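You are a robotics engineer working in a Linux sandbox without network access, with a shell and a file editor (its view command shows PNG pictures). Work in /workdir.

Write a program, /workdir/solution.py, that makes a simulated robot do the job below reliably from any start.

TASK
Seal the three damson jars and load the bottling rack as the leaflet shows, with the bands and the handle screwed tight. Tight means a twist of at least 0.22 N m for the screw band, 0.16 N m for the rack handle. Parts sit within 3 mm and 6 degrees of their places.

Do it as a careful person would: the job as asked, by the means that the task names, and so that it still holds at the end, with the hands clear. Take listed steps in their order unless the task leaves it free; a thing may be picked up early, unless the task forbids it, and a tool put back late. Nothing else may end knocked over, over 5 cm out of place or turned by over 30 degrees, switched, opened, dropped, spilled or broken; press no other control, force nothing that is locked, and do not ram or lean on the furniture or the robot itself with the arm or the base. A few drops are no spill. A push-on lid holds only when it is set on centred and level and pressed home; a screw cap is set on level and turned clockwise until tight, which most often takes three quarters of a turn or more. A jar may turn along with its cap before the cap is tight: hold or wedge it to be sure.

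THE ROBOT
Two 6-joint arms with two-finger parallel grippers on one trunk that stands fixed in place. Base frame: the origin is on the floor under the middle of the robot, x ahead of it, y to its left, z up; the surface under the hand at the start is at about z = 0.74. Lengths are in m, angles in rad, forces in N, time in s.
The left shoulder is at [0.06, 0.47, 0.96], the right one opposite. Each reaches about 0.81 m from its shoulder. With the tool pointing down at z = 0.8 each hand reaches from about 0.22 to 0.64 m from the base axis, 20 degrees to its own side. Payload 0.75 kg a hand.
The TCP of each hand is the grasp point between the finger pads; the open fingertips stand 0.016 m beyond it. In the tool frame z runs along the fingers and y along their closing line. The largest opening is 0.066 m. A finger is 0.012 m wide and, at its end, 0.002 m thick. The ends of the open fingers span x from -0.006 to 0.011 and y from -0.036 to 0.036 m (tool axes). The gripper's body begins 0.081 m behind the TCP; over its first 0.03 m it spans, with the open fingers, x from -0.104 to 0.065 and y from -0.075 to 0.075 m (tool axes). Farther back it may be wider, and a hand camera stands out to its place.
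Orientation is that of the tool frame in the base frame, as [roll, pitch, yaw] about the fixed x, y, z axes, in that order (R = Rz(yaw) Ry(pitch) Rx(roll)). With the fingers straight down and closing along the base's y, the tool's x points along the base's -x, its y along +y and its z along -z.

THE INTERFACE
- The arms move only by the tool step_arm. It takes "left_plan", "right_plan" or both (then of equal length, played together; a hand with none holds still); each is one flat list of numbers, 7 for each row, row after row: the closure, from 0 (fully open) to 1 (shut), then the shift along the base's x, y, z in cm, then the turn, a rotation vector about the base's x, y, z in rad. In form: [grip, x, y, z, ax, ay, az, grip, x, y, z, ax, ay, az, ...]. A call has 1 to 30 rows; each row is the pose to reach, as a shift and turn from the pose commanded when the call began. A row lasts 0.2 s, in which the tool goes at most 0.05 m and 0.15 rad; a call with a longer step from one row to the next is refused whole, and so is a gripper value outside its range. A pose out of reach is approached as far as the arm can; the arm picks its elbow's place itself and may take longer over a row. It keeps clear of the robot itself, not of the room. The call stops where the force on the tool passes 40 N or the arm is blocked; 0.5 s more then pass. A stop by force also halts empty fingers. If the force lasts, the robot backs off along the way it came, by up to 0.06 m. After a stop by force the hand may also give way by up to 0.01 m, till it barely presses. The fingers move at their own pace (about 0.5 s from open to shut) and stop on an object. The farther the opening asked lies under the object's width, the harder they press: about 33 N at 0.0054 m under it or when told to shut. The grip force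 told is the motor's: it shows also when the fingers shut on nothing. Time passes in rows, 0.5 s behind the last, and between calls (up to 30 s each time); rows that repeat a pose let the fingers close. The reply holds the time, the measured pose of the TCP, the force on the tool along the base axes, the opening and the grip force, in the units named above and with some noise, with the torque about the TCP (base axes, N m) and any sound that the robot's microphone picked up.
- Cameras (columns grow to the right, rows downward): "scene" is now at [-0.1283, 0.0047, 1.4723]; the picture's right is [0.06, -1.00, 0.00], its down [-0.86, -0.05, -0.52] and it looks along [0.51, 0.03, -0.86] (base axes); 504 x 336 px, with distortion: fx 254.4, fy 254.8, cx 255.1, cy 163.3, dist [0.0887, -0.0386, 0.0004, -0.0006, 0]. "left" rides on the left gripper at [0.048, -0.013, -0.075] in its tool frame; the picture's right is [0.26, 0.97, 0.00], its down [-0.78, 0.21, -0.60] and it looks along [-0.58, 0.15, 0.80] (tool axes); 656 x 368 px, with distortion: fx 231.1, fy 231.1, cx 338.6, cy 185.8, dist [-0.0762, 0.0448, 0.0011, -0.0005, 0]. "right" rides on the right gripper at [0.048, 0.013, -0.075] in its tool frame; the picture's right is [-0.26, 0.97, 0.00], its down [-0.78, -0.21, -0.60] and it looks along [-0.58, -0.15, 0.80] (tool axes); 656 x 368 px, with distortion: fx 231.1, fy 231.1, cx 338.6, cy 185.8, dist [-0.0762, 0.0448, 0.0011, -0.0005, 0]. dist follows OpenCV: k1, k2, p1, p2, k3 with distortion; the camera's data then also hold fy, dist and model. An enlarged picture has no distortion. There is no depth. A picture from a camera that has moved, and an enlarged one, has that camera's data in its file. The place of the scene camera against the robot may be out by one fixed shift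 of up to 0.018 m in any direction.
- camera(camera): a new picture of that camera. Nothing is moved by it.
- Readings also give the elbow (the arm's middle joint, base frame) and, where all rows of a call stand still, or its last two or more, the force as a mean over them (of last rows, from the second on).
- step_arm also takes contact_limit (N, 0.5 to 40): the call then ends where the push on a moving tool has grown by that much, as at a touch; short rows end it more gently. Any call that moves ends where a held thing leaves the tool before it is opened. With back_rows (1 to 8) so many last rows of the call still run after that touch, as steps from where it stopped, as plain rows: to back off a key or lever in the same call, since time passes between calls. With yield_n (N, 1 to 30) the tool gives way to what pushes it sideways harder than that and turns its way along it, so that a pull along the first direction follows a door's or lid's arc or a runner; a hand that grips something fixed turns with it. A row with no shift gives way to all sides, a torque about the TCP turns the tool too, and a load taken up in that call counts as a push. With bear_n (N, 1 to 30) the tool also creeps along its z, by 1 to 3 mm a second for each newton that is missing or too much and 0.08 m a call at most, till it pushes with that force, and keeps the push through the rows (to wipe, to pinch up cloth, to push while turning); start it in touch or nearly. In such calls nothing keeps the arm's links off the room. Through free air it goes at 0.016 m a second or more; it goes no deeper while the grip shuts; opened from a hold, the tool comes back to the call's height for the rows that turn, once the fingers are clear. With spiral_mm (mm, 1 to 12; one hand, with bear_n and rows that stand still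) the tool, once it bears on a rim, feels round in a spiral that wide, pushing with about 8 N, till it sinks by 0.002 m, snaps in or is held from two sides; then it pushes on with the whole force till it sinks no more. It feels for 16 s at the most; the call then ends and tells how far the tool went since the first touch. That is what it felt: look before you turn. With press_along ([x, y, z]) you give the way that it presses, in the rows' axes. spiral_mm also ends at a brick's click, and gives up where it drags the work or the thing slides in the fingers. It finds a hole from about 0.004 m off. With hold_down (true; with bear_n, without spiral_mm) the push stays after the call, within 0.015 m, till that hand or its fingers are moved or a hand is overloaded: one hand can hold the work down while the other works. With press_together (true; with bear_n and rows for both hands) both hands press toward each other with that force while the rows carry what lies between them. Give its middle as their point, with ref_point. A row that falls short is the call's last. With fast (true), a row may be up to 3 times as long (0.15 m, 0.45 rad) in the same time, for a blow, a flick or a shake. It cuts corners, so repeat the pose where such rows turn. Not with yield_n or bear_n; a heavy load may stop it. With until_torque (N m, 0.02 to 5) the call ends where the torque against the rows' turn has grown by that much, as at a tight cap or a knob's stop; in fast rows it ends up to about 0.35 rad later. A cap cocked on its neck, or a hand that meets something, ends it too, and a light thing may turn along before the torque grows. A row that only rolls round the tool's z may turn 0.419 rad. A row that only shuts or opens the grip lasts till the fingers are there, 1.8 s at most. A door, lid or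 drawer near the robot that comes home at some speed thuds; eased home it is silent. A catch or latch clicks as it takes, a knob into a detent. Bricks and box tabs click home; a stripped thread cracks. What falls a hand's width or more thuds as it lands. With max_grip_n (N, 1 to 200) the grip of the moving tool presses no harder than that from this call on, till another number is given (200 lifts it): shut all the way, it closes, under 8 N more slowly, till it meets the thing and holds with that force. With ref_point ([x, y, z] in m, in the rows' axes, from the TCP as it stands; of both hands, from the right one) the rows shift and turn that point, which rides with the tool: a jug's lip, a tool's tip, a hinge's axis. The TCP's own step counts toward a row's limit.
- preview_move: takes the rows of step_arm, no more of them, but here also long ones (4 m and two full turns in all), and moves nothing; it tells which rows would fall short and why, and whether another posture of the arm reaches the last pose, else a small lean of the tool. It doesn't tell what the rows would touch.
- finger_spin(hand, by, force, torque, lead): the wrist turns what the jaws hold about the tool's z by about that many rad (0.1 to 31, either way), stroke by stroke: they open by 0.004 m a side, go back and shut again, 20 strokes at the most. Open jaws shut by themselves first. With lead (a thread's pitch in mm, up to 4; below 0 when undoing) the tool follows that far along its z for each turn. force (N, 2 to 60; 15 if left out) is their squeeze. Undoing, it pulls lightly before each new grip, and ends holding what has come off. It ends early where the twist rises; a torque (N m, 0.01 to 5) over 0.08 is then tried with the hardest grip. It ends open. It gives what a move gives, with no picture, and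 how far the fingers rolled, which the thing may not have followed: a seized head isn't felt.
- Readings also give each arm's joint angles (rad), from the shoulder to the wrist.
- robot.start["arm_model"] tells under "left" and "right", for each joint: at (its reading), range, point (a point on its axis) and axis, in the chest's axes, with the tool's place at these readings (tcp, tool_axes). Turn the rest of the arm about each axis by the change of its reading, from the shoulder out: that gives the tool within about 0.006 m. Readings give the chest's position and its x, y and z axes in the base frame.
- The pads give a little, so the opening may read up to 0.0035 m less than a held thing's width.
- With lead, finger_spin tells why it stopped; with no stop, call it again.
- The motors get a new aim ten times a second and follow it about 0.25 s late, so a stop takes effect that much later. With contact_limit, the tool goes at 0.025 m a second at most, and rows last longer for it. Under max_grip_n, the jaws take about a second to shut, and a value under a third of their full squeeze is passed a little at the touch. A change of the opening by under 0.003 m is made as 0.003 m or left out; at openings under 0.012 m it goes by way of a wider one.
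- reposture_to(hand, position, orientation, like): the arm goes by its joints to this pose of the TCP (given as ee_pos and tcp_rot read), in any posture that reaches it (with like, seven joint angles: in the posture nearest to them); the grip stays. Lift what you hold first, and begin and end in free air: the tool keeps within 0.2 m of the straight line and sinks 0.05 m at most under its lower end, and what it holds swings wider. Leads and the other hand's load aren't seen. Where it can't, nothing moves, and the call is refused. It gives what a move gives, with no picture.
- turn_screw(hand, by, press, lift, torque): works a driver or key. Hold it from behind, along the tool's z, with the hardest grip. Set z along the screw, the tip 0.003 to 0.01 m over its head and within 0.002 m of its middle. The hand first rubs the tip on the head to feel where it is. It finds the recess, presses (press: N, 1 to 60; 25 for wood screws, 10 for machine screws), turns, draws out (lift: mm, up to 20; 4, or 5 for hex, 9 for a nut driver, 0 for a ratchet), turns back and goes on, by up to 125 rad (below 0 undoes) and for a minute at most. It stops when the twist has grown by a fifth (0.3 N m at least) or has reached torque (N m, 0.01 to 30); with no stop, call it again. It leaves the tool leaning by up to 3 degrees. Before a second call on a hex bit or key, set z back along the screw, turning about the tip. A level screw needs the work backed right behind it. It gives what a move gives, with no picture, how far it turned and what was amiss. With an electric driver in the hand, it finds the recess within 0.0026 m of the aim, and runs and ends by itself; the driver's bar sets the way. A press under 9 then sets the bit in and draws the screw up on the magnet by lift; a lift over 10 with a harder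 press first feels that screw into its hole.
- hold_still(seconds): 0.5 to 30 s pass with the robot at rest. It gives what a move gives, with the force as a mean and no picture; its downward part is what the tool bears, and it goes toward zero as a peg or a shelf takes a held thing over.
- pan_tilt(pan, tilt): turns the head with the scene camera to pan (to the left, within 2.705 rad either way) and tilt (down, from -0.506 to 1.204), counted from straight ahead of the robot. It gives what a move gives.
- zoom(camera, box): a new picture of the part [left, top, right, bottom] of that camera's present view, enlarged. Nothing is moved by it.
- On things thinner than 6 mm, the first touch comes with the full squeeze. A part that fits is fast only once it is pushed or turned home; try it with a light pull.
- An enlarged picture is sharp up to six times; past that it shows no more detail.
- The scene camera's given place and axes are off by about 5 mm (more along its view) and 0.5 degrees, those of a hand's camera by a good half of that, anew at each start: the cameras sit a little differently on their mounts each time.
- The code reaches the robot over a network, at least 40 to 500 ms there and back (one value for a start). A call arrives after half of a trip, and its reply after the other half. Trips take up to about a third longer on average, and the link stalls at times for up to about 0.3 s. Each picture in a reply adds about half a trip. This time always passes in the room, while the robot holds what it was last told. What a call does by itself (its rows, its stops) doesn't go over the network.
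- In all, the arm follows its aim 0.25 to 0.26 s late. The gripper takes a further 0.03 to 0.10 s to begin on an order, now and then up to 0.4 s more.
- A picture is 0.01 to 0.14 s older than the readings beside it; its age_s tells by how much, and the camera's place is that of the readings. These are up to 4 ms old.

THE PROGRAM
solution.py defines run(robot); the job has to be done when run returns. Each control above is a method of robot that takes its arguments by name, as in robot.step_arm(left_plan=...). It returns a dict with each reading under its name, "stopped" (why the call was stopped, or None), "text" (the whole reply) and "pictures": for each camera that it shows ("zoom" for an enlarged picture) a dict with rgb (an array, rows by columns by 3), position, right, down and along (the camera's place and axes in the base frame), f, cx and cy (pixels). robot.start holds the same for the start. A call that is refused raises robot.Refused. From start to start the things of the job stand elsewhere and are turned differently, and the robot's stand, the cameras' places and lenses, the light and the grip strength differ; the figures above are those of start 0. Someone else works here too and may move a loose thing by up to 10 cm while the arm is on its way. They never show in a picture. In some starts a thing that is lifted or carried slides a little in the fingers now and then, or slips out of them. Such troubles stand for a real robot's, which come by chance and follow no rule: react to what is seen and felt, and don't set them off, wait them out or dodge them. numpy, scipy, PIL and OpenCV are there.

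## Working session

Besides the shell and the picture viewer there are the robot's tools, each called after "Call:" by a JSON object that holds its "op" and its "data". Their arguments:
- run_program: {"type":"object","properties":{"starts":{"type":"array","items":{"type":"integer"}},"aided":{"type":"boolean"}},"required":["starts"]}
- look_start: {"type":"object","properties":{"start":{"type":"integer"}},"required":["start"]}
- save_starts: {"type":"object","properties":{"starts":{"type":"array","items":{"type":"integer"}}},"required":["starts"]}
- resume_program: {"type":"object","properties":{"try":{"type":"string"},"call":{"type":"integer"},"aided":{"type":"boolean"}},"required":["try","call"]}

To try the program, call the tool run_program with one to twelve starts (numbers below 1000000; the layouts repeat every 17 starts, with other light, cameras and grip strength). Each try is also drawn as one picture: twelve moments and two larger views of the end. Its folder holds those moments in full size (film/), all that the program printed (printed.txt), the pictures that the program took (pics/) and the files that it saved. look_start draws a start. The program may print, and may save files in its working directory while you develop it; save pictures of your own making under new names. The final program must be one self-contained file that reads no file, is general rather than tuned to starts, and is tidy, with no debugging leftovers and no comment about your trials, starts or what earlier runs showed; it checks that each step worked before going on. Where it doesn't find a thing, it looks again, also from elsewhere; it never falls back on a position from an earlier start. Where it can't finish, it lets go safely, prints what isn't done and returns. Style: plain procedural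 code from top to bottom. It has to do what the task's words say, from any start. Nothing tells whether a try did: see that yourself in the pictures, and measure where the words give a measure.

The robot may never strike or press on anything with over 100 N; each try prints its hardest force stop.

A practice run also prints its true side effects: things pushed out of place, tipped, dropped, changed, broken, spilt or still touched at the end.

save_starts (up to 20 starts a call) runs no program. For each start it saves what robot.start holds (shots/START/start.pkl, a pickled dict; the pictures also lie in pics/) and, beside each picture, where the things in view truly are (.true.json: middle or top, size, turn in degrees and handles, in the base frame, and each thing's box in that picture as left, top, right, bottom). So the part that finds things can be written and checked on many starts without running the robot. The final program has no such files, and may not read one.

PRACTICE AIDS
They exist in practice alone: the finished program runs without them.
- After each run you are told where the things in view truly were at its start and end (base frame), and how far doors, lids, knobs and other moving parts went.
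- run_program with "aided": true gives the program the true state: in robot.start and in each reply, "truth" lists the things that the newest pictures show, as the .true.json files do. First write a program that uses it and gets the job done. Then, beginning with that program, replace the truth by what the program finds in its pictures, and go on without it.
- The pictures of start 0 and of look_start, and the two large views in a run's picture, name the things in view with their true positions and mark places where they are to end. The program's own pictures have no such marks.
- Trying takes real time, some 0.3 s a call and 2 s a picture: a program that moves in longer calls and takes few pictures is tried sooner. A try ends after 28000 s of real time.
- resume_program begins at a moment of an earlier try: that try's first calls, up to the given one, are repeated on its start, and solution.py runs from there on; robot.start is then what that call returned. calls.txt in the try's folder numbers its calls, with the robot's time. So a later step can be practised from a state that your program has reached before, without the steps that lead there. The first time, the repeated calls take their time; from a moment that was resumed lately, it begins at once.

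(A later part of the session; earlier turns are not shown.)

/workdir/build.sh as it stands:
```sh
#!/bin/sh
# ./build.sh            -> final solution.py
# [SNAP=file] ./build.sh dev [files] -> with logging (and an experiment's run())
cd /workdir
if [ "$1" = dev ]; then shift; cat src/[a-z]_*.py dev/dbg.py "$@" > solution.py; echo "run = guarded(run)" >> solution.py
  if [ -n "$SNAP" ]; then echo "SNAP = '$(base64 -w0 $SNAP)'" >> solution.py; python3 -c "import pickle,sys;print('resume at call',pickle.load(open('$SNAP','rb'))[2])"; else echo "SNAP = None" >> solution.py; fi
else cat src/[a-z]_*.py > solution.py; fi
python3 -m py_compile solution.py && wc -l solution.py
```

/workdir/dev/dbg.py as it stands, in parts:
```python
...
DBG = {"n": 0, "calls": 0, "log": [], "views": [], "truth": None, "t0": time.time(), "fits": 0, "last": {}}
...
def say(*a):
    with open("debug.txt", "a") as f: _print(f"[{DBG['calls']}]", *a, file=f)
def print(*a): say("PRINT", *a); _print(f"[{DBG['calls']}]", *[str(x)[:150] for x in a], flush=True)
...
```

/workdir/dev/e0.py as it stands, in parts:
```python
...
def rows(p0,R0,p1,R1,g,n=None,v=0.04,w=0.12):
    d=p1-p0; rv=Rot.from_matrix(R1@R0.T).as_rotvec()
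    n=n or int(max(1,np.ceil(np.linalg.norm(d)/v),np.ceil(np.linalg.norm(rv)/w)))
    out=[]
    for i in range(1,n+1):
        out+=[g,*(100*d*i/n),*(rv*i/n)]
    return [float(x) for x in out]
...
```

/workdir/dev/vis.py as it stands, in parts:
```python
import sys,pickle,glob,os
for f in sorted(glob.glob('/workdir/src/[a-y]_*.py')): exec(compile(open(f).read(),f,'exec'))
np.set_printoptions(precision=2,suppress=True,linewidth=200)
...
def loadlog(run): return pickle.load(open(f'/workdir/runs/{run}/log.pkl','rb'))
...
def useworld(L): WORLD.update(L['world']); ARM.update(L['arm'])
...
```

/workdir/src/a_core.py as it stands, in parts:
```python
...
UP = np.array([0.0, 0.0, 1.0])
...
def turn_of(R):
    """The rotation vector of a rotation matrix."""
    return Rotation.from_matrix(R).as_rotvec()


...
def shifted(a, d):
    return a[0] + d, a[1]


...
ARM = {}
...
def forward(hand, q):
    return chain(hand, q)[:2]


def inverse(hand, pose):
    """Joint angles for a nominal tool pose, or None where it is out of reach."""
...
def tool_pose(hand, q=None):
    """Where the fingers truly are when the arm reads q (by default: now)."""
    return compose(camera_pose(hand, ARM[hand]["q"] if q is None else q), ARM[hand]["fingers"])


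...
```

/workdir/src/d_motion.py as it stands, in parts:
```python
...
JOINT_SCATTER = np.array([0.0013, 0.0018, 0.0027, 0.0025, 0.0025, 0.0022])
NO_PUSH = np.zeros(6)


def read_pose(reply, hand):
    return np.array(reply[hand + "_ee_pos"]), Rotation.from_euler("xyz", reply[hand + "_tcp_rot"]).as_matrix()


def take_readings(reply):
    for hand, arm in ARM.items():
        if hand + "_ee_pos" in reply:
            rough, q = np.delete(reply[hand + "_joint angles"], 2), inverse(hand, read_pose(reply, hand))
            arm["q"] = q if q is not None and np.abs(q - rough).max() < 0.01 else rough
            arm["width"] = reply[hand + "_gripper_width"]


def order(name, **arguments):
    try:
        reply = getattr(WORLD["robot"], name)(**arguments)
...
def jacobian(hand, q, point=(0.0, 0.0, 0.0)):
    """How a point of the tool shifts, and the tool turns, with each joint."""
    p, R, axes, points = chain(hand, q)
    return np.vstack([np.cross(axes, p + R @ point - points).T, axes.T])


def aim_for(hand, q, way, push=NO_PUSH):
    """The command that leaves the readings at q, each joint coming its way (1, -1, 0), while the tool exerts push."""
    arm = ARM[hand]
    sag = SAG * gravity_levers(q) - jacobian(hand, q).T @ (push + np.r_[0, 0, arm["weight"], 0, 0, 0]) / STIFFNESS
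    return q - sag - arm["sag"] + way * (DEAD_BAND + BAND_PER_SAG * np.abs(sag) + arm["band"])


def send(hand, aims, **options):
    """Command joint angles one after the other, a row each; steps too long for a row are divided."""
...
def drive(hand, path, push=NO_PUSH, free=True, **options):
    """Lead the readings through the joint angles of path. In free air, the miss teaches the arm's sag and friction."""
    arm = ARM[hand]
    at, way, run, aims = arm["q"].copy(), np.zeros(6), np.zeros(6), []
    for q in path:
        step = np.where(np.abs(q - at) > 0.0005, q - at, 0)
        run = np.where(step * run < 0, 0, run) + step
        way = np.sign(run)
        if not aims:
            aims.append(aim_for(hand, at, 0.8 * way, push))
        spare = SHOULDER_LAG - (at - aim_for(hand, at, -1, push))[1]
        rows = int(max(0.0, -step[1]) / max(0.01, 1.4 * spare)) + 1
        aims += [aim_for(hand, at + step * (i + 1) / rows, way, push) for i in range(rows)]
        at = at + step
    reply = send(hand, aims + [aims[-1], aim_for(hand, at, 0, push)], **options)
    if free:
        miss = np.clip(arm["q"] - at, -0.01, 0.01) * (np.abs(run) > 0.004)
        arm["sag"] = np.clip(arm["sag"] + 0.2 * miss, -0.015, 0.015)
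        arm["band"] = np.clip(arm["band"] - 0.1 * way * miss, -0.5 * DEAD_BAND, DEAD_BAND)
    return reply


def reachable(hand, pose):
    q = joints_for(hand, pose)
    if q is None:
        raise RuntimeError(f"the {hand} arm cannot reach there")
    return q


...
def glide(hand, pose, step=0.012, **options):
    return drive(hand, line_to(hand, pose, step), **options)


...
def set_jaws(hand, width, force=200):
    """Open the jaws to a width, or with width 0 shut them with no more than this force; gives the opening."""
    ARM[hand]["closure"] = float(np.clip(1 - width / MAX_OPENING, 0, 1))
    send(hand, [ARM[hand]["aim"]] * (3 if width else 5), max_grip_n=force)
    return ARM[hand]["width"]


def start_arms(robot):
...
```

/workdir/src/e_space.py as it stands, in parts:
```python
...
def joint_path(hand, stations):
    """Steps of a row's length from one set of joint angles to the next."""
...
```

```bash
cd /workdir && python3 - <<'EOF'
import re
s=open('src/d_motion.py').read()
s=s.replace("""    reply = send(hand, aims + [aims[-1], aim_for(hand, at, 0, push)], **options)
""","""    reply = send(hand, aims + [aim_for(hand, at, share * way, push) for share in EASE_OFF], **options)
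""").replace("NO_PUSH = np.zeros(6)\n","NO_PUSH = np.zeros(6)\nEASE_OFF = (1, 0)\n")
open('src/d_motion.py','w').write(s)
EOF
cat > dev/t10.py <<'EOF'
def run(robot):
    global EASE_OFF
    start_arms(robot)
    h = "left"
    for q0 in (np.array([0.6, 0.85, 0.7, 0.2, 1.1, 0.0]), np.array([0.6, 0.5, 1.4, 0.2, 1.0, 0.0])):
      drive(h, joint_path(h, [ARM[h]["q"], q0]), free=False)
      T = tool_pose(h); w = 0.02
      for EASE_OFF in ((1, 0), (1, 0, 0, 0), (1, 1, 1, 0.6, 0.3, 0, 0, 0), (1, 1, 0.5, 0.5, 0.5)):
        ARM[h]["sag"] *= 0; ARM[h]["band"] *= 0; R = []
        for i in range(8):
            goal = shifted(T, [0, 0, 0.02 * (i % 2)] + np.random.uniform(-.003, .003, 3) * [1, 1, 0])
            glide(h, goal, 0.005, free=False); a = tool_pose(h)[0] - goal[0]; qa = ARM[h]["q"] - reachable(h, goal)
            w = 0.05 - w; set_jaws(h, w); b = tool_pose(h)[0] - goal[0]; qb = ARM[h]["q"] - reachable(h, goal)
            R.append(np.r_[a, b, qa[[1, 2, 4]], qb[[1, 2, 4]]] * 1e3)
        R = np.array(R)
        say(q0[2], EASE_OFF, "z", R[:, 2], "after", R[:, 5]); say("     sh", R[:, 6].round(0), "el", R[:, 7].round(0), "el after", R[:, 10].round(0), "xy sd", R[:, 3:5].std(0))
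EOF
./build.sh dev dev/t10.py
```

```text
2183 solution.py
```

Call:
{"op": "run_program", "data": {"starts": [95], "aided": true}}

```text
start 95: the program ran to its end; ended at 264 s after 132 calls; force stops 0; side effects: none; picture: runs/027_start95/film.png
truly, at the start (base frame, m): bottling rack middle [0.351, 0.141, 0.757], turned -91.0 degrees; damson jar middle [0.27, 0.305, 0.786], turned -128.0 degrees; rubber ring middle [0.355, -0.051, 0.759], turned -90.0 degrees; glass lid middle [0.261, -0.078, 0.745], turned -132.0 degrees; damson jar middle [0.538, 0.172, 0.786], turned 25.0 degrees; rubber ring middle [0.354, -0.136, 0.759], turned -90.0 degrees; glass lid middle [0.65, -0.128, 0.745], turned -58.0 degrees; damson jar middle [0.285, 0.456, 0.786], turned -89.0 degrees; rubber ring middle [0.354, -0.221, 0.759], turned -90.0 degrees; glass lid middle [0.312, -0.379, 0.745], turned -99.0 degrees; bottling thermometer middle [0.563, 0.061, 0.762], turned -155.0 degrees; screw band middle [0.26, 0.585, 0.751], turned -161.0 degrees; screw band middle [0.39, 0.507, 0.751], turned -36.0 degrees; screw band middle [0.4, 0.364, 0.751], turned -74.0 degrees; rack handle middle [0.43, -0.265, 0.756], turned 163.0 degrees; ring rest middle [0.354, -0.136, 0.749], turned -90.0 degrees
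truly, at the end (base frame, m): bottling rack middle [0.351, 0.141, 0.757], turned -91.0 degrees; damson jar middle [0.27, 0.305, 0.786], turned -128.0 degrees; rubber ring middle [0.355, -0.051, 0.759], turned -90.0 degrees; glass lid middle [0.261, -0.078, 0.745], turned -132.0 degrees; damson jar middle [0.538, 0.172, 0.786], turned 25.0 degrees; rubber ring middle [0.354, -0.136, 0.759], turned -90.0 degrees; glass lid middle [0.65, -0.128, 0.745], turned -58.0 degrees; damson jar middle [0.285, 0.456, 0.786], turned -89.0 degrees; rubber ring middle [0.354, -0.221, 0.759], turned -90.0 degrees; glass lid middle [0.312, -0.379, 0.745], turned -99.0 degrees; bottling thermometer middle [0.563, 0.061, 0.762], turned -155.0 degrees; screw band middle [0.26, 0.585, 0.751], turned -161.0 degrees; screw band middle [0.39, 0.507, 0.751], turned -36.0 degrees; screw band middle [0.4, 0.364, 0.751], turned -74.0 degrees; rack handle middle [0.43, -0.265, 0.756], turned 163.0 degrees; peg block middle [0.534, -0.005, 0.775], turned -93.0 degrees
[132] done  t 263.6 real 176 cpu 1 pictures 0
```

```bash
cd /workdir && cat runs/027_start95/debug.txt | cut -c1-220
```

```text
[19] 0.7 (1, 0) z [ 0.2  0.7  1.8  1.4 -0.5  5.1 -0.9  6.7] after [ 4.7 -3.8  1.5  0.1  0.8  4.4 -0.6  5.7]
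[19]      sh [-7.  4.  5. -4. -2. -2.  5.  0.] el [ 14.  -9. -12.   7.   7. -10.  -6. -19.] el after [  4.   0. -11.  14.   4. -11.  -0. -15.] xy sd [0.8 0.7]
[35] 0.7 (1, 0, 0, 0) z [-4.2 -1.4 -3.2 -0.5 -3.   2.5  0.8  2. ] after [-1.8 -3.7 -2.9 -0.5 -2.8 -2.3 -3.1  2. ]
[35]      sh [13.  8.  3. -3.  4.  1.  2. -2.] el [-12. -10.   6.   9.   2.  -7.  -5.  -1.] el after [-13.  -1.   6.  11.   2.   6.   6.  -6.] xy sd [0.3 0.5]
[51] 0.7 (1, 1, 1, 0.6, 0.3, 0, 0, 0) z [ 2.6 -3.1 -4.2  1.4 -0.  -0.5 -3.4  0.1] after [ 2.6 -5.6 -2.5  1.8  0.3 -4.1 -2.3  0.2]
[51]      sh [-9. 11.  1.  5. -4.  5.  2.  3.] el [ 11. -10.  12. -13.   9.  -8.   6.  -5.] el after [ 10.  -6.   9. -17.   9.   4.   1.  -4.] xy sd [0.6 0.6]
[67] 0.7 (1, 1, 0.5, 0.5, 0.5) z [-2.  -1.6  2.7  5.   1.4  2.3  1.4  1.9] after [-4.3  1.8  2.6  5.1  3.2  4.6  1.   6.3]
[67]      sh [ 4. -4. -9.  2. -6.  2. -7. -7.] el [ -2.  15.  11. -18.   9. -10.  10.  11.] el after [  4.   5.  11. -22.   6. -19.   9.   3.] xy sd [0.3 0.6]
[84] 1.4 (1, 0) z [-0.9  0.8 -1.7 -0.  -1.   0.7 -1.6 -0.9] after [-0.4  0.9 -1.3 -0.  -0.9  0.6 -1.5 -1. ]
[84]      sh [-4. -0.  2.  3.  1.  2.  4.  3.] el [ 9. -2.  3. -4.  2. -6. -2. -2.] el after [ 8. -2. -0. -2.  2. -4. -1. -2.] xy sd [0.7 0.8]
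[100] 1.4 (1, 0, 0, 0) z [-2.1 -0.6 -1.7 -1.6 -1.  -0.  -1.5  0.1] after [-1.9 -0.7 -1.3 -1.7 -0.5 -0.1 -1.4 -0.2]
[100]      sh [ 3.  2.  4.  1.  1.  1. -0. -2.] el [ 2. -0. -1.  5.  1. -1.  6.  3.] el after [ 4.  0. -1.  6.  1. -0.  5.  2.] xy sd [0.6 0.3]
[116] 1.4 (1, 1, 1, 0.6, 0.3, 0, 0, 0) z [-1.9 -0.4 -1.9 -0.9 -2.1 -0.5 -2.7 -0.2] after [-1.6 -0.7 -1.7 -1.  -1.9 -0.5 -2.2 -0.3]
[116]      sh [-0.  1.  1.  2.  3.  3.  1.  1.] el [ 7.  0.  4.  1.  2. -3.  8.  0.] el after [ 8. -1.  6. -0.  1. -2.  7.  3.] xy sd [0.5 0.5]
[132] 1.4 (1, 1, 0.5, 0.5, 0.5) z [-2.7 -0.5 -1.8  1.1 -2.7 -0.1 -1.6  0.6] after [-2.6 -0.  -1.8  1.7 -3.  -0.  -1.7  0.8]
[132]      sh [ 0.  1.  2. -1.  5.  3. -1.  2.] el [ 9.  1.  4. -2.  1. -3.  8. -5.] el after [ 9. -3.  3. -3.  2. -3.  8. -5.] xy sd [0.9 0.4]
[132] snap end
[132] PRINT done  t 263.6 real 176 cpu 1 pictures 0
```

```bash
cd /workdir && cat > dev/t10.py <<'EOF'
def run(robot):
    start_arms(robot)
    h = "left"
    q0 = np.array([0.6, 0.85, 0.65, 0.2, 1.1, 0.0])
    drive(h, joint_path(h, [ARM[h]["q"], q0]), free=False)
    T = tool_pose(h); w = 0.02
    def series(tag, f, n):
        R = [ARM[h]["q"].copy()]
        for i in range(n): f(i); R.append(ARM[h]["q"].copy())
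        say(tag, "elbow lag", ((ARM[h]["aim"] - np.array(R)) * 1e3)[:, 2].round(0))
    def jaw(i): ARM[h]["closure"] = 0.3 + 0.2 * (i % 2); send(h, [ARM[h]["aim"]] * 3)
    def tiny(i): send(h, [ARM[h]["aim"] + np.array([0, 0, 0, 0, 0, 1e-4])] * 3)
    def roll(i): send(h, [ARM[h]["aim"] + np.array([0, 0, 0, 0, 0, 0.03 * (-1) ** i])] * 3)
    for k in range(2):
      for tag, f in (("hold", lambda i: send(h, [ARM[h]["aim"]] * 3)), ("set_jaws", lambda i: set_jaws(h, 0.02 + 0.01 * (i % 2))), ("jaw", jaw), ("tiny", tiny), ("roll", roll), ("still", lambda i: order("hold_still", seconds=1.0))):
        glide(h, shifted(T, 0.02 * UP), 0.005, free=False); glide(h, T, 0.005, free=False)
        series(tag, f, 8)
    say(DBG["last"]["text"][:900])
EOF
./build.sh dev dev/t10.py
```

```text
2185 solution.py
```

Call:
{"op": "run_program", "data": {"starts": [95], "aided": true}}

```text
start 95: the program ran to its end; ended at 178 s after 123 calls; force stops 0; side effects: none; picture: runs/028_start95/film.png
truly, at the start (base frame, m): bottling rack middle [0.351, 0.141, 0.757], turned -91.0 degrees; damson jar middle [0.27, 0.305, 0.786], turned -128.0 degrees; rubber ring middle [0.355, -0.051, 0.759], turned -90.0 degrees; glass lid middle [0.261, -0.078, 0.745], turned -132.0 degrees; damson jar middle [0.538, 0.172, 0.786], turned 25.0 degrees; rubber ring middle [0.354, -0.136, 0.759], turned -90.0 degrees; glass lid middle [0.65, -0.128, 0.745], turned -58.0 degrees; damson jar middle [0.285, 0.456, 0.786], turned -89.0 degrees; rubber ring middle [0.354, -0.221, 0.759], turned -90.0 degrees; glass lid middle [0.312, -0.379, 0.745], turned -99.0 degrees; bottling thermometer middle [0.563, 0.061, 0.762], turned -155.0 degrees; screw band middle [0.26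, 0.585, 0.751], turned -161.0 degrees; screw band middle [0.39, 0.507, 0.751], turned -36.0 degrees; screw band middle [0.4, 0.364, 0.751], turned -74.0 degrees; rack handle middle [0.43, -0.265, 0.756], turned 163.0 degrees; ring rest middle [0.354, -0.136, 0.749], turned -90.0 degrees
truly, at the end (base frame, m): bottling rack middle [0.351, 0.141, 0.757], turned -91.0 degrees; damson jar middle [0.27, 0.305, 0.786], turned -128.0 degrees; rubber ring middle [0.355, -0.051, 0.759], turned -90.0 degrees; glass lid middle [0.261, -0.078, 0.745], turned -132.0 degrees; damson jar middle [0.538, 0.172, 0.786], turned 25.0 degrees; rubber ring middle [0.354, -0.136, 0.759], turned -90.0 degrees; glass lid middle [0.65, -0.128, 0.745], turned -58.0 degrees; damson jar middle [0.285, 0.456, 0.786], turned -89.0 degrees; rubber ring middle [0.354, -0.221, 0.759], turned -90.0 degrees; glass lid middle [0.312, -0.379, 0.745], turned -99.0 degrees; bottling thermometer middle [0.563, 0.061, 0.762], turned -155.0 degrees; screw band middle [0.26, 0.585, 0.751], turned -161.0 degrees; screw band middle [0.39, 0.507, 0.751], turned -36.0 degrees; screw band middle [0.4, 0.364, 0.751], turned -74.0 degrees; rack handle middle [0.43, -0.265, 0.756], turned 163.0 degrees; peg block middle [0.534, -0.005, 0.775], turned -93.0 degrees
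[123] done  t 178.2 real 110 cpu 1 pictures 0
```

```bash
cd /workdir && cat runs/028_start95/debug.txt | cut -c1-320
```

```text
[13] hold elbow lag [-8. -5. -6. -3. -1. -3. -2. -1. -0.]
[23] set_jaws elbow lag [-11. -17. -13. -14. -14. -12. -17. -17. -16.]
[33] jaw elbow lag [-16. -16. -15. -10. -11. -11. -13.  -7. -12.]
[43] tiny elbow lag [ -6.  -8.  -9.  -9.  -9. -10. -10. -10. -11.]
[53] roll elbow lag [-13. -31. -22. -15. -16. -16. -15.  -2.   3.]
[63] still elbow lag [-5. -0. -3. -1.  1. -2. -1.  1.  1.]
[73] hold elbow lag [-3. -0. -2.  0.  2.  3. -0. -2. -1.]
[83] set_jaws elbow lag [-13.  -8. -10.  -8.  -8.  -9.  -7.  -7.  -7.]
[93] jaw elbow lag [-22.  -6.  -6.  -5.  -6.  -7.  -9. -10.  -8.]
[103] tiny elbow lag [-13.  -8.  -4.  -4.  -8.  -7.  -8.  -6.  -6.]
[113] roll elbow lag [ -9.  -7.  -9. -20.  -1.  -4. -10. -14. -10.]
[123] still elbow lag [-14. -18. -14. -11. -19. -17. -17. -16. -11.]
[123] t: 178.2
left_ee_pos: [0.5892, 0.0629, 0.9707]
left_tcp_rot: [-2.902, 0.543, 2.646]
left_wrist_force: [-0.9, 0.6, 0.1]
left_mean force: [-0.43, 0.35, -0.28]
left_wrist_torque: [0.01, -0.04, 0.02]
left_gripper_width: 0.0331
left_grasp_force: 0.0
left_joint angles: [0.6, 0.836, 0.0, 0.668, 0.209, 1.084, -0.007]
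left_elbow: [0.277, 0.322, 1.1169]
right_ee_pos: [0.3363, -0.1117, 1.0537]
right_tcp_rot: [-3.134, -0.005, -3.14]
right_wrist_force: [-0.7, -1.0, 0.7]
right_mean force: [-0.11, -0.25, 0.04]
right_wrist_torque: [0.0, -0.05, 0.02]
right_gripper_width: 0.0661
right_grasp_force: 0.1
right_joint angles: [0.915, 0.339, 0.0, 1.131, 0.002, 1.681, 0.911]
right_elbow: [0.1551, -0.3472, 1.2229]
chest position: [0.0, -0.0, 0.9599]
chest axes: [[1.0, 0.0, 0.0], [0.0, 1.0, 0.0], [0.0, 0.0, 1.0]]
head pan, tilt: [0.117, 0.829]
[123] snap end
[123] PRINT done  t 178.2 real 110 cpu 1 pictures 0
```

```bash
cd /workdir && cat > tmp/c3.py <<'EOF'
exec(open('/workdir/dev/vis.py').read())
np.set_printoptions(precision=1,suppress=True,linewidth=220)
L=loadlog('028_start95'); log=L['log']
q0=np.array([0.6, 0.85, 0.65, 0.2, 1.1, 0.0]); p0=forward('left',q0)[0]
for i,b in enumerate(log[:-1]):
    if 43<=b['n']<=63 or 83<=b['n']<=93 or 113<=b['n']:
        r=b['r']; rough=np.delete(r['left_joint angles'],2); q=inverse('left',read_pose(r,'left')); aim=log[i+1]['arm']['left']['aim']
        print(b['n'],b['name'][:5],'rough',(rough-q0)*1e3,'bypose',((q-q0)*1e3).round(0),'p',(np.array(r['left_ee_pos'])-p0)*1e3,'fk-p',(forward('left',rough)[0]-r['left_ee_pos'])*1e3,'aim',((aim-q0)*1e3).round(0)[[1,2,4]])
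EOF
python3 tmp/c3.py
```

```text
43 step_ rough [  0. -12.  18.   9. -14.  -3.] bypose [  1. -12.  17.   9. -14.  -2.] p [-1.3 -1.5  2.7] fk-p [ 0.3  0.6 -0.2] aim [-39.   6. -14.]
44 step_ rough [   2.   14. -100.   -6.   82.   23.] bypose [   3.   15. -103.   -8.   83.   24.] p [-1.2 -1.4 22.9] fk-p [-0.1  0.4 -0.7] aim [-21. -94.  67.]
45 step_ rough [  2. -10.  17.   4. -18.   2.] bypose [  2. -10.  18.   5. -19.   1.] p [-0.5 -1.5  1.6] fk-p [-0.1 -0.1  0.2] aim [-39.   6. -14.]
46 step_ rough [  2. -10.  32.   6. -27.  23.] bypose [  2. -12.  36.   5. -30.  24.] p [-1.3 -1.  -3.6] fk-p [ 0.  -0.4  0.3] aim [-39.   6. -14.]
47 step_ rough [  2. -10.  27.   4. -21.   0.] bypose [  2. -11.  27.   3. -23.   2.] p [-1.2 -1.2 -1.4] fk-p [-0.2  0.2 -0.5] aim [-39.   6. -14.]
48 step_ rough [  2. -12.  24.   6. -16.  17.] bypose [  2. -10.  21.   6. -17.  20.] p [-1.5 -1.5  0.2] fk-p [-0.5  0.4 -0. ] aim [-39.   6. -14.]
49 step_ rough [  2. -12.  22.   2. -16.   2.] bypose [  2. -11.  21.   1. -17.   4.] p [-1.1 -0.8  0.5] fk-p [-0.2  0.   0.3] aim [-39.   6. -14.]
50 step_ rough [  2. -12.  22.   2. -16.  21.] bypose [  2. -12.  22.   2. -17.  22.] p [-1.2 -0.9  0.8] fk-p [-0.1  0.1  0. ] aim [-39.   6. -14.]
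51 step_ rough [  2. -12.  20.   8. -14.   0.] bypose [  2. -12.  21.   7. -17.   3.] p [-1.5 -1.5  1.5] fk-p [-0.5 -0.1  0.1] aim [-39.   6. -14.]
52 step_ rough [  2. -12.   4.   8.  -9.  21.] bypose [  2. -13.   7.   8. -13.  21.] p [-0.6 -2.4  7.5] fk-p [-0.2 -0.1  0.1] aim [-39.   6. -14.]
53 step_ rough [  2. -12.   6.   2.  -7.   3.] bypose [  1. -11.   3.   3.  -7.   5.] p [-0.3 -1.4  7. ] fk-p [-0.4  0.1 -0.6] aim [-39.   6. -14.]
54 step_ rough [  2.  10. -86.  -3.  66.  16.] bypose [  1.  12. -88.  -1.  66.  16.] p [-0.4 -1.9 20.6] fk-p [-0.3  0.1  0.4] aim [-21. -94.  67.]
55 step_ rough [  2. -12.  10.   8. -11.  -3.] bypose [  1. -12.  10.   9. -13.  -4.] p [-0.5 -1.8  5.7] fk-p [-0.7 -0.4 -0.3] aim [-39.   6. -14.]
56 hold_ rough [  2. -12.   8.   8. -11.  -3.] bypose [  1. -11.   6.   9. -10.  -4.] p [-0.3 -1.8  6.2] fk-p [-0.7 -0.6 -0. ] aim [-39.   6. -14.]
57 hold_ rough [  0. -12.   6.   8. -11.  -3.] bypose [  1. -13.   9.   8. -13.  -4.] p [-0.4 -2.   6.7] fk-p [0.5 0.5 0.3] aim [-39.   6. -14.]
58 hold_ rough [  0. -12.   4.   8. -11.  -3.] bypose [  1. -13.   7.   7. -12.  -1.] p [-0.3 -2.   7. ] fk-p [0.6 0.4 0.8] aim [-39.   6. -14.]
59 hold_ rough [  0. -10.   4.   8. -11.  -3.] bypose [  1. -12.   5.   7. -11.  -1.] p [-0.2 -2.   7.2] fk-p [ 0.5  0.4 -0.7] aim [-39.   6. -14.]
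60 hold_ rough [  0. -10.   4.   8. -11.  -3.] bypose [  1. -13.   8.   8. -14.  -3.] p [-0.  -2.   7.3] fk-p [ 0.3  0.4 -0.8] aim [-39.   6. -14.]
61 hold_ rough [  0. -10.   3.   8. -11.  -3.] bypose [  1. -12.   6.   8. -14.  -3.] p [ 0.1 -2.   7.4] fk-p [ 0.3  0.3 -0.5] aim [-39.   6. -14.]
62 hold_ rough [  0. -10.   3.   8.  -9.  -3.] bypose [  1. -12.   4.   8. -12.  -3.] p [ 0.2 -2.   7.6] fk-p [-0.1  0.4 -0.9] aim [-39.   6. -14.]
63 hold_ rough [  0. -10.   3.   8.  -9.  -3.] bypose [  1. -12.   4.   8. -12.  -3.] p [ 0.2 -2.   7.6] fk-p [-0.1  0.4 -0.9] aim [-39.   6. -14.]
83 step_ rough [  0. -12.  13.   2. -13.  -5.] bypose [  1. -12.  13.   1. -14.  -3.] p [-0.1 -0.9  4.5] fk-p [ 0.2  0.7 -0.3] aim [-39.   6. -14.]
84 step_ rough [  2.   5. -86.  -6.  68.  16.] bypose [  2.   5. -85.  -7.  68.  18.] p [-0.6 -0.7 23.4] fk-p [-0.2 -0.4  0.6] aim [-21. -94.  67.]
85 step_ rough [  0. -21.  25.   4. -23.  -2.] bypose [  1. -21.  28.   4. -25.  -0.] p [-0.6 -0.8  5.3] fk-p [0.5 0.6 1.1] aim [-39.   6. -14.]
86 step_ rough [  2. -21.  13.   4.  -7.   2.] bypose [  2. -21.  11.   1.  -7.   5.] p [-1.5 -0.7 10.3] fk-p [-0.4 -0.3 -0.7] aim [-39.   6. -14.]
87 step_ rough [  2. -21.  10.  -1.  -9.   2.] bypose [  2. -21.  12.  -1. -11.   3.] p [-0.7 -0.9 10.6] fk-p [-0.   0.2  0.2] aim [-39.   6. -14.]
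88 step_ rough [  2. -21.  11.  -1. -11.   2.] bypose [  2. -21.  11.  -1. -10.   4.] p [-0.8 -0.9 10.4] fk-p [0.3 0.1 0.3] aim [-39.   6. -14.]
89 step_ rough [  2. -21.  11.  -1. -11.   2.] bypose [  2. -21.  12.  -1. -11.   4.] p [-0.8 -0.9 10.2] fk-p [0.3 0.1 0.5] aim [-39.   6. -14.]
90 step_ rough [  2. -21.  11.  -1.  -9.   2.] bypose [  3. -20.  12.  -1. -12.   4.] p [-0.9 -1.2  9.8] fk-p [0.1 0.6 0.6] aim [-39.   6. -14.]
91 step_ rough [  2. -19.  11.  -1.  -9.   2.] bypose [  3. -21.  14.  -1. -13.   4.] p [-1.  -1.2  9.6] fk-p [ 0.2  0.6 -0.5] aim [-39.   6. -14.]
92 step_ rough [  2. -19.  11.  -1.  -9.   2.] bypose [  3. -21.  15.  -1. -14.   4.] p [-1.  -1.2  9.4] fk-p [ 0.2  0.6 -0.3] aim [-39.   6. -14.]
93 step_ rough [  2. -19.  11.  -1.  -9.   2.] bypose [  3. -21.  13.  -1. -11.   5.] p [-1.3 -1.2  9.4] fk-p [ 0.5  0.6 -0.3] aim [-39.   6. -14.]
113 step_ rough [  2. -14.  15.   6. -14.   0.] bypose [  1. -13.  16.   8. -16.  -1.] p [-0.8 -1.5  4.3] fk-p [-0.4 -0.2  0.6] aim [-39.   6. -14.]
114 step_ rough [  2.   2. -93.  -3.  76.  12.] bypose [  2.   1. -91.  -3.  74.  13.] p [-1.4 -1.1 28. ] fk-p [-0.3 -0.2  0.1] aim [-21. -94.  67.]
115 step_ rough [  0. -14.  24.   8. -18.  -7.] bypose [  1. -12.  20.   9. -16.  -7.] p [-1.5 -1.5  1.8] fk-p [ 0.4  1.  -0. ] aim [-38.   6. -14.]
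116 hold_ rough [  0. -14.  22.   8. -18.  -7.] bypose [  1. -14.  23.   9. -19.  -8.] p [-1.4 -1.4  2.2] fk-p [0.6 0.7 0.4] aim [-38.   6. -14.]
117 hold_ rough [  0. -14.  22.   8. -16.  -7.] bypose [  1. -13.  19.   9. -16.  -7.] p [-1.2 -1.4  2.6] fk-p [ 0.1  0.9 -0.2] aim [-38.   6. -14.]
118 hold_ rough [  0. -14.  20.   8. -16.  -7.] bypose [  1. -12.  17.   9. -15.  -7.] p [-1.1 -1.4  2.9] fk-p [0.2 0.7 0.3] aim [-38.   6. -14.]
119 hold_ rough [  0. -14.  20.   8. -16.  -7.] bypose [  1. -16.  25.   9. -20.  -8.] p [-1.4 -1.3  3.2] fk-p [ 0.5  0.6 -0. ] aim [-38.   6. -14.]
120 hold_ rough [  0. -14.  20.   8. -16.  -7.] bypose [  1. -16.  23.   9. -19.  -8.] p [-1.3 -1.3  3.4] fk-p [ 0.4  0.6 -0.2] aim [-38.   6. -14.]
121 hold_ rough [  0. -14.  20.   9. -16.  -7.] bypose [  1. -16.  22.   9. -18.  -8.] p [-1.3 -1.3  3.6] fk-p [ 0.3  0.5 -0.4] aim [-38.   6. -14.]
122 hold_ rough [  0. -14.  20.   9. -16.  -7.] bypose [  1. -16.  22.   9. -18.  -8.] p [-1.3 -1.3  3.7] fk-p [ 0.3  0.5 -0.5] aim [-38.   6. -14.]
```

```bash
cd /workdir
python3 - <<'EOF'
def sub(f,a,b):
    s=open('/workdir/src/'+f).read(); assert s.count(a)==1,(f,a,s.count(a)); open('/workdir/src/'+f,'w').write(s.replace(a,b))
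sub('d_motion.py',"EASE_OFF = (1, 0)\n","")
sub('d_motion.py',"aims + [aim_for(hand, at, share * way, push) for share in EASE_OFF]","aims + [aims[-1], aim_for(hand, at, 0, push)]")
sub('d_motion.py','''def take_readings(reply):
    for hand, arm in ARM.items():
        if hand + "_ee_pos" in reply:
            rough, q = np.delete(reply[hand + "_joint angles"], 2), inverse(hand, read_pose(reply, hand))
            arm["q"] = q if q is not None and np.abs(q - rough).max() < 0.01 else rough
            arm["width"] = reply[hand + "_gripper_width"]
''','''def take_readings(reply):
    """Note the jaws' openings and the joint angles; these come in coarse steps, so the tool's pose refines them."""
    for hand, arm in ARM.items():
        if hand + "_ee_pos" in reply:
            rough, weights = np.delete(reply[hand + "_joint angles"], 2), np.array([6, 6, 6, 0.6, 0.6, 0.6])
            (p, R), (p0, R0) = read_pose(reply, hand), forward(hand, rough)
            J, miss = weights[:, None] * jacobian(hand, rough), weights * np.r_[p - p0, turn_of(R @ R0.T)]
            arm["q"] = rough + np.linalg.solve(J.T @ J + np.eye(6), J.T @ miss)
            arm["width"] = reply[hand + "_gripper_width"]
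''')
EOF
cat > tmp/c4.py <<'EOF'
exec(open('/workdir/dev/vis.py').read())
np.set_printoptions(precision=1,suppress=True,linewidth=220)
L=loadlog('024_start95'); useworld(L); log={l['n']:l for l in L['log']}
for v in L['views'][40:60]:
    if 'q' in v:
        h=v['hand']; r=log[v['call']]['r']
        if h+'_ee_pos' not in r: print(v['id'],'no readings',list(r)); continue
        take_readings(r); print(v['id'],((v['q']-ARM[h]['q'])*1e3),(forward(h,v['q'])[0]-forward(h,ARM[h]['q'])[0])*1e3)
EOF
python3 tmp/c4.py; cat runs/024_start95/pics/$(ls runs/024_start95/pics | grep json | tail -1)
```

```text
40 no readings ['stopped', '2.29 times; it has an f, cx and cy of its own']
41 no readings ['stopped', 'taken']
42 no readings ['stopped', '1.53 times; it has an f, cx and cy of its own']
43 no readings ['stopped', 'taken']
44 no readings ['stopped', '1.53 times; it has an f, cx and cy of its own']
45 no readings ['stopped', 'taken']
46 no readings ['stopped', '2.29 times; it has an f, cx and cy of its own']
47 no readings ['stopped', '2.17 times; it has an f, cx and cy of its own']
48 no readings ['stopped', '2.30 times; it has an f, cx and cy of its own']
49 no readings ['stopped', 'taken']
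50 no readings ['stopped', '1.52 times; it has an f, cx and cy of its own']
51 no readings ['stopped', 'taken']
52 no readings ['stopped', '1.53 times; it has an f, cx and cy of its own']
53 no readings ['stopped', 'taken']
54 no readings ['stopped', '2.19 times; it has an f, cx and cy of its own']
55 no readings ['stopped', '2.41 times; it has an f, cx and cy of its own']
56 no readings ['stopped', '3.40 times; it has an f, cx and cy of its own']
57 no readings ['stopped', 'taken']
58 no readings ['stopped', '1.75 times; it has an f, cx and cy of its own']
59 no readings ['stopped', 'taken']
{"position": [0.3782, 0.176, 1.017], "right": [0.5411, 0.8405, -0.0292], "down": [0.6418, -0.3902, 0.6601], "along": [0.5434, -0.3759, -0.7506], "f": 811.0, "cx": 400.7, "cy": 555.3, "age_s": 0.05}
```

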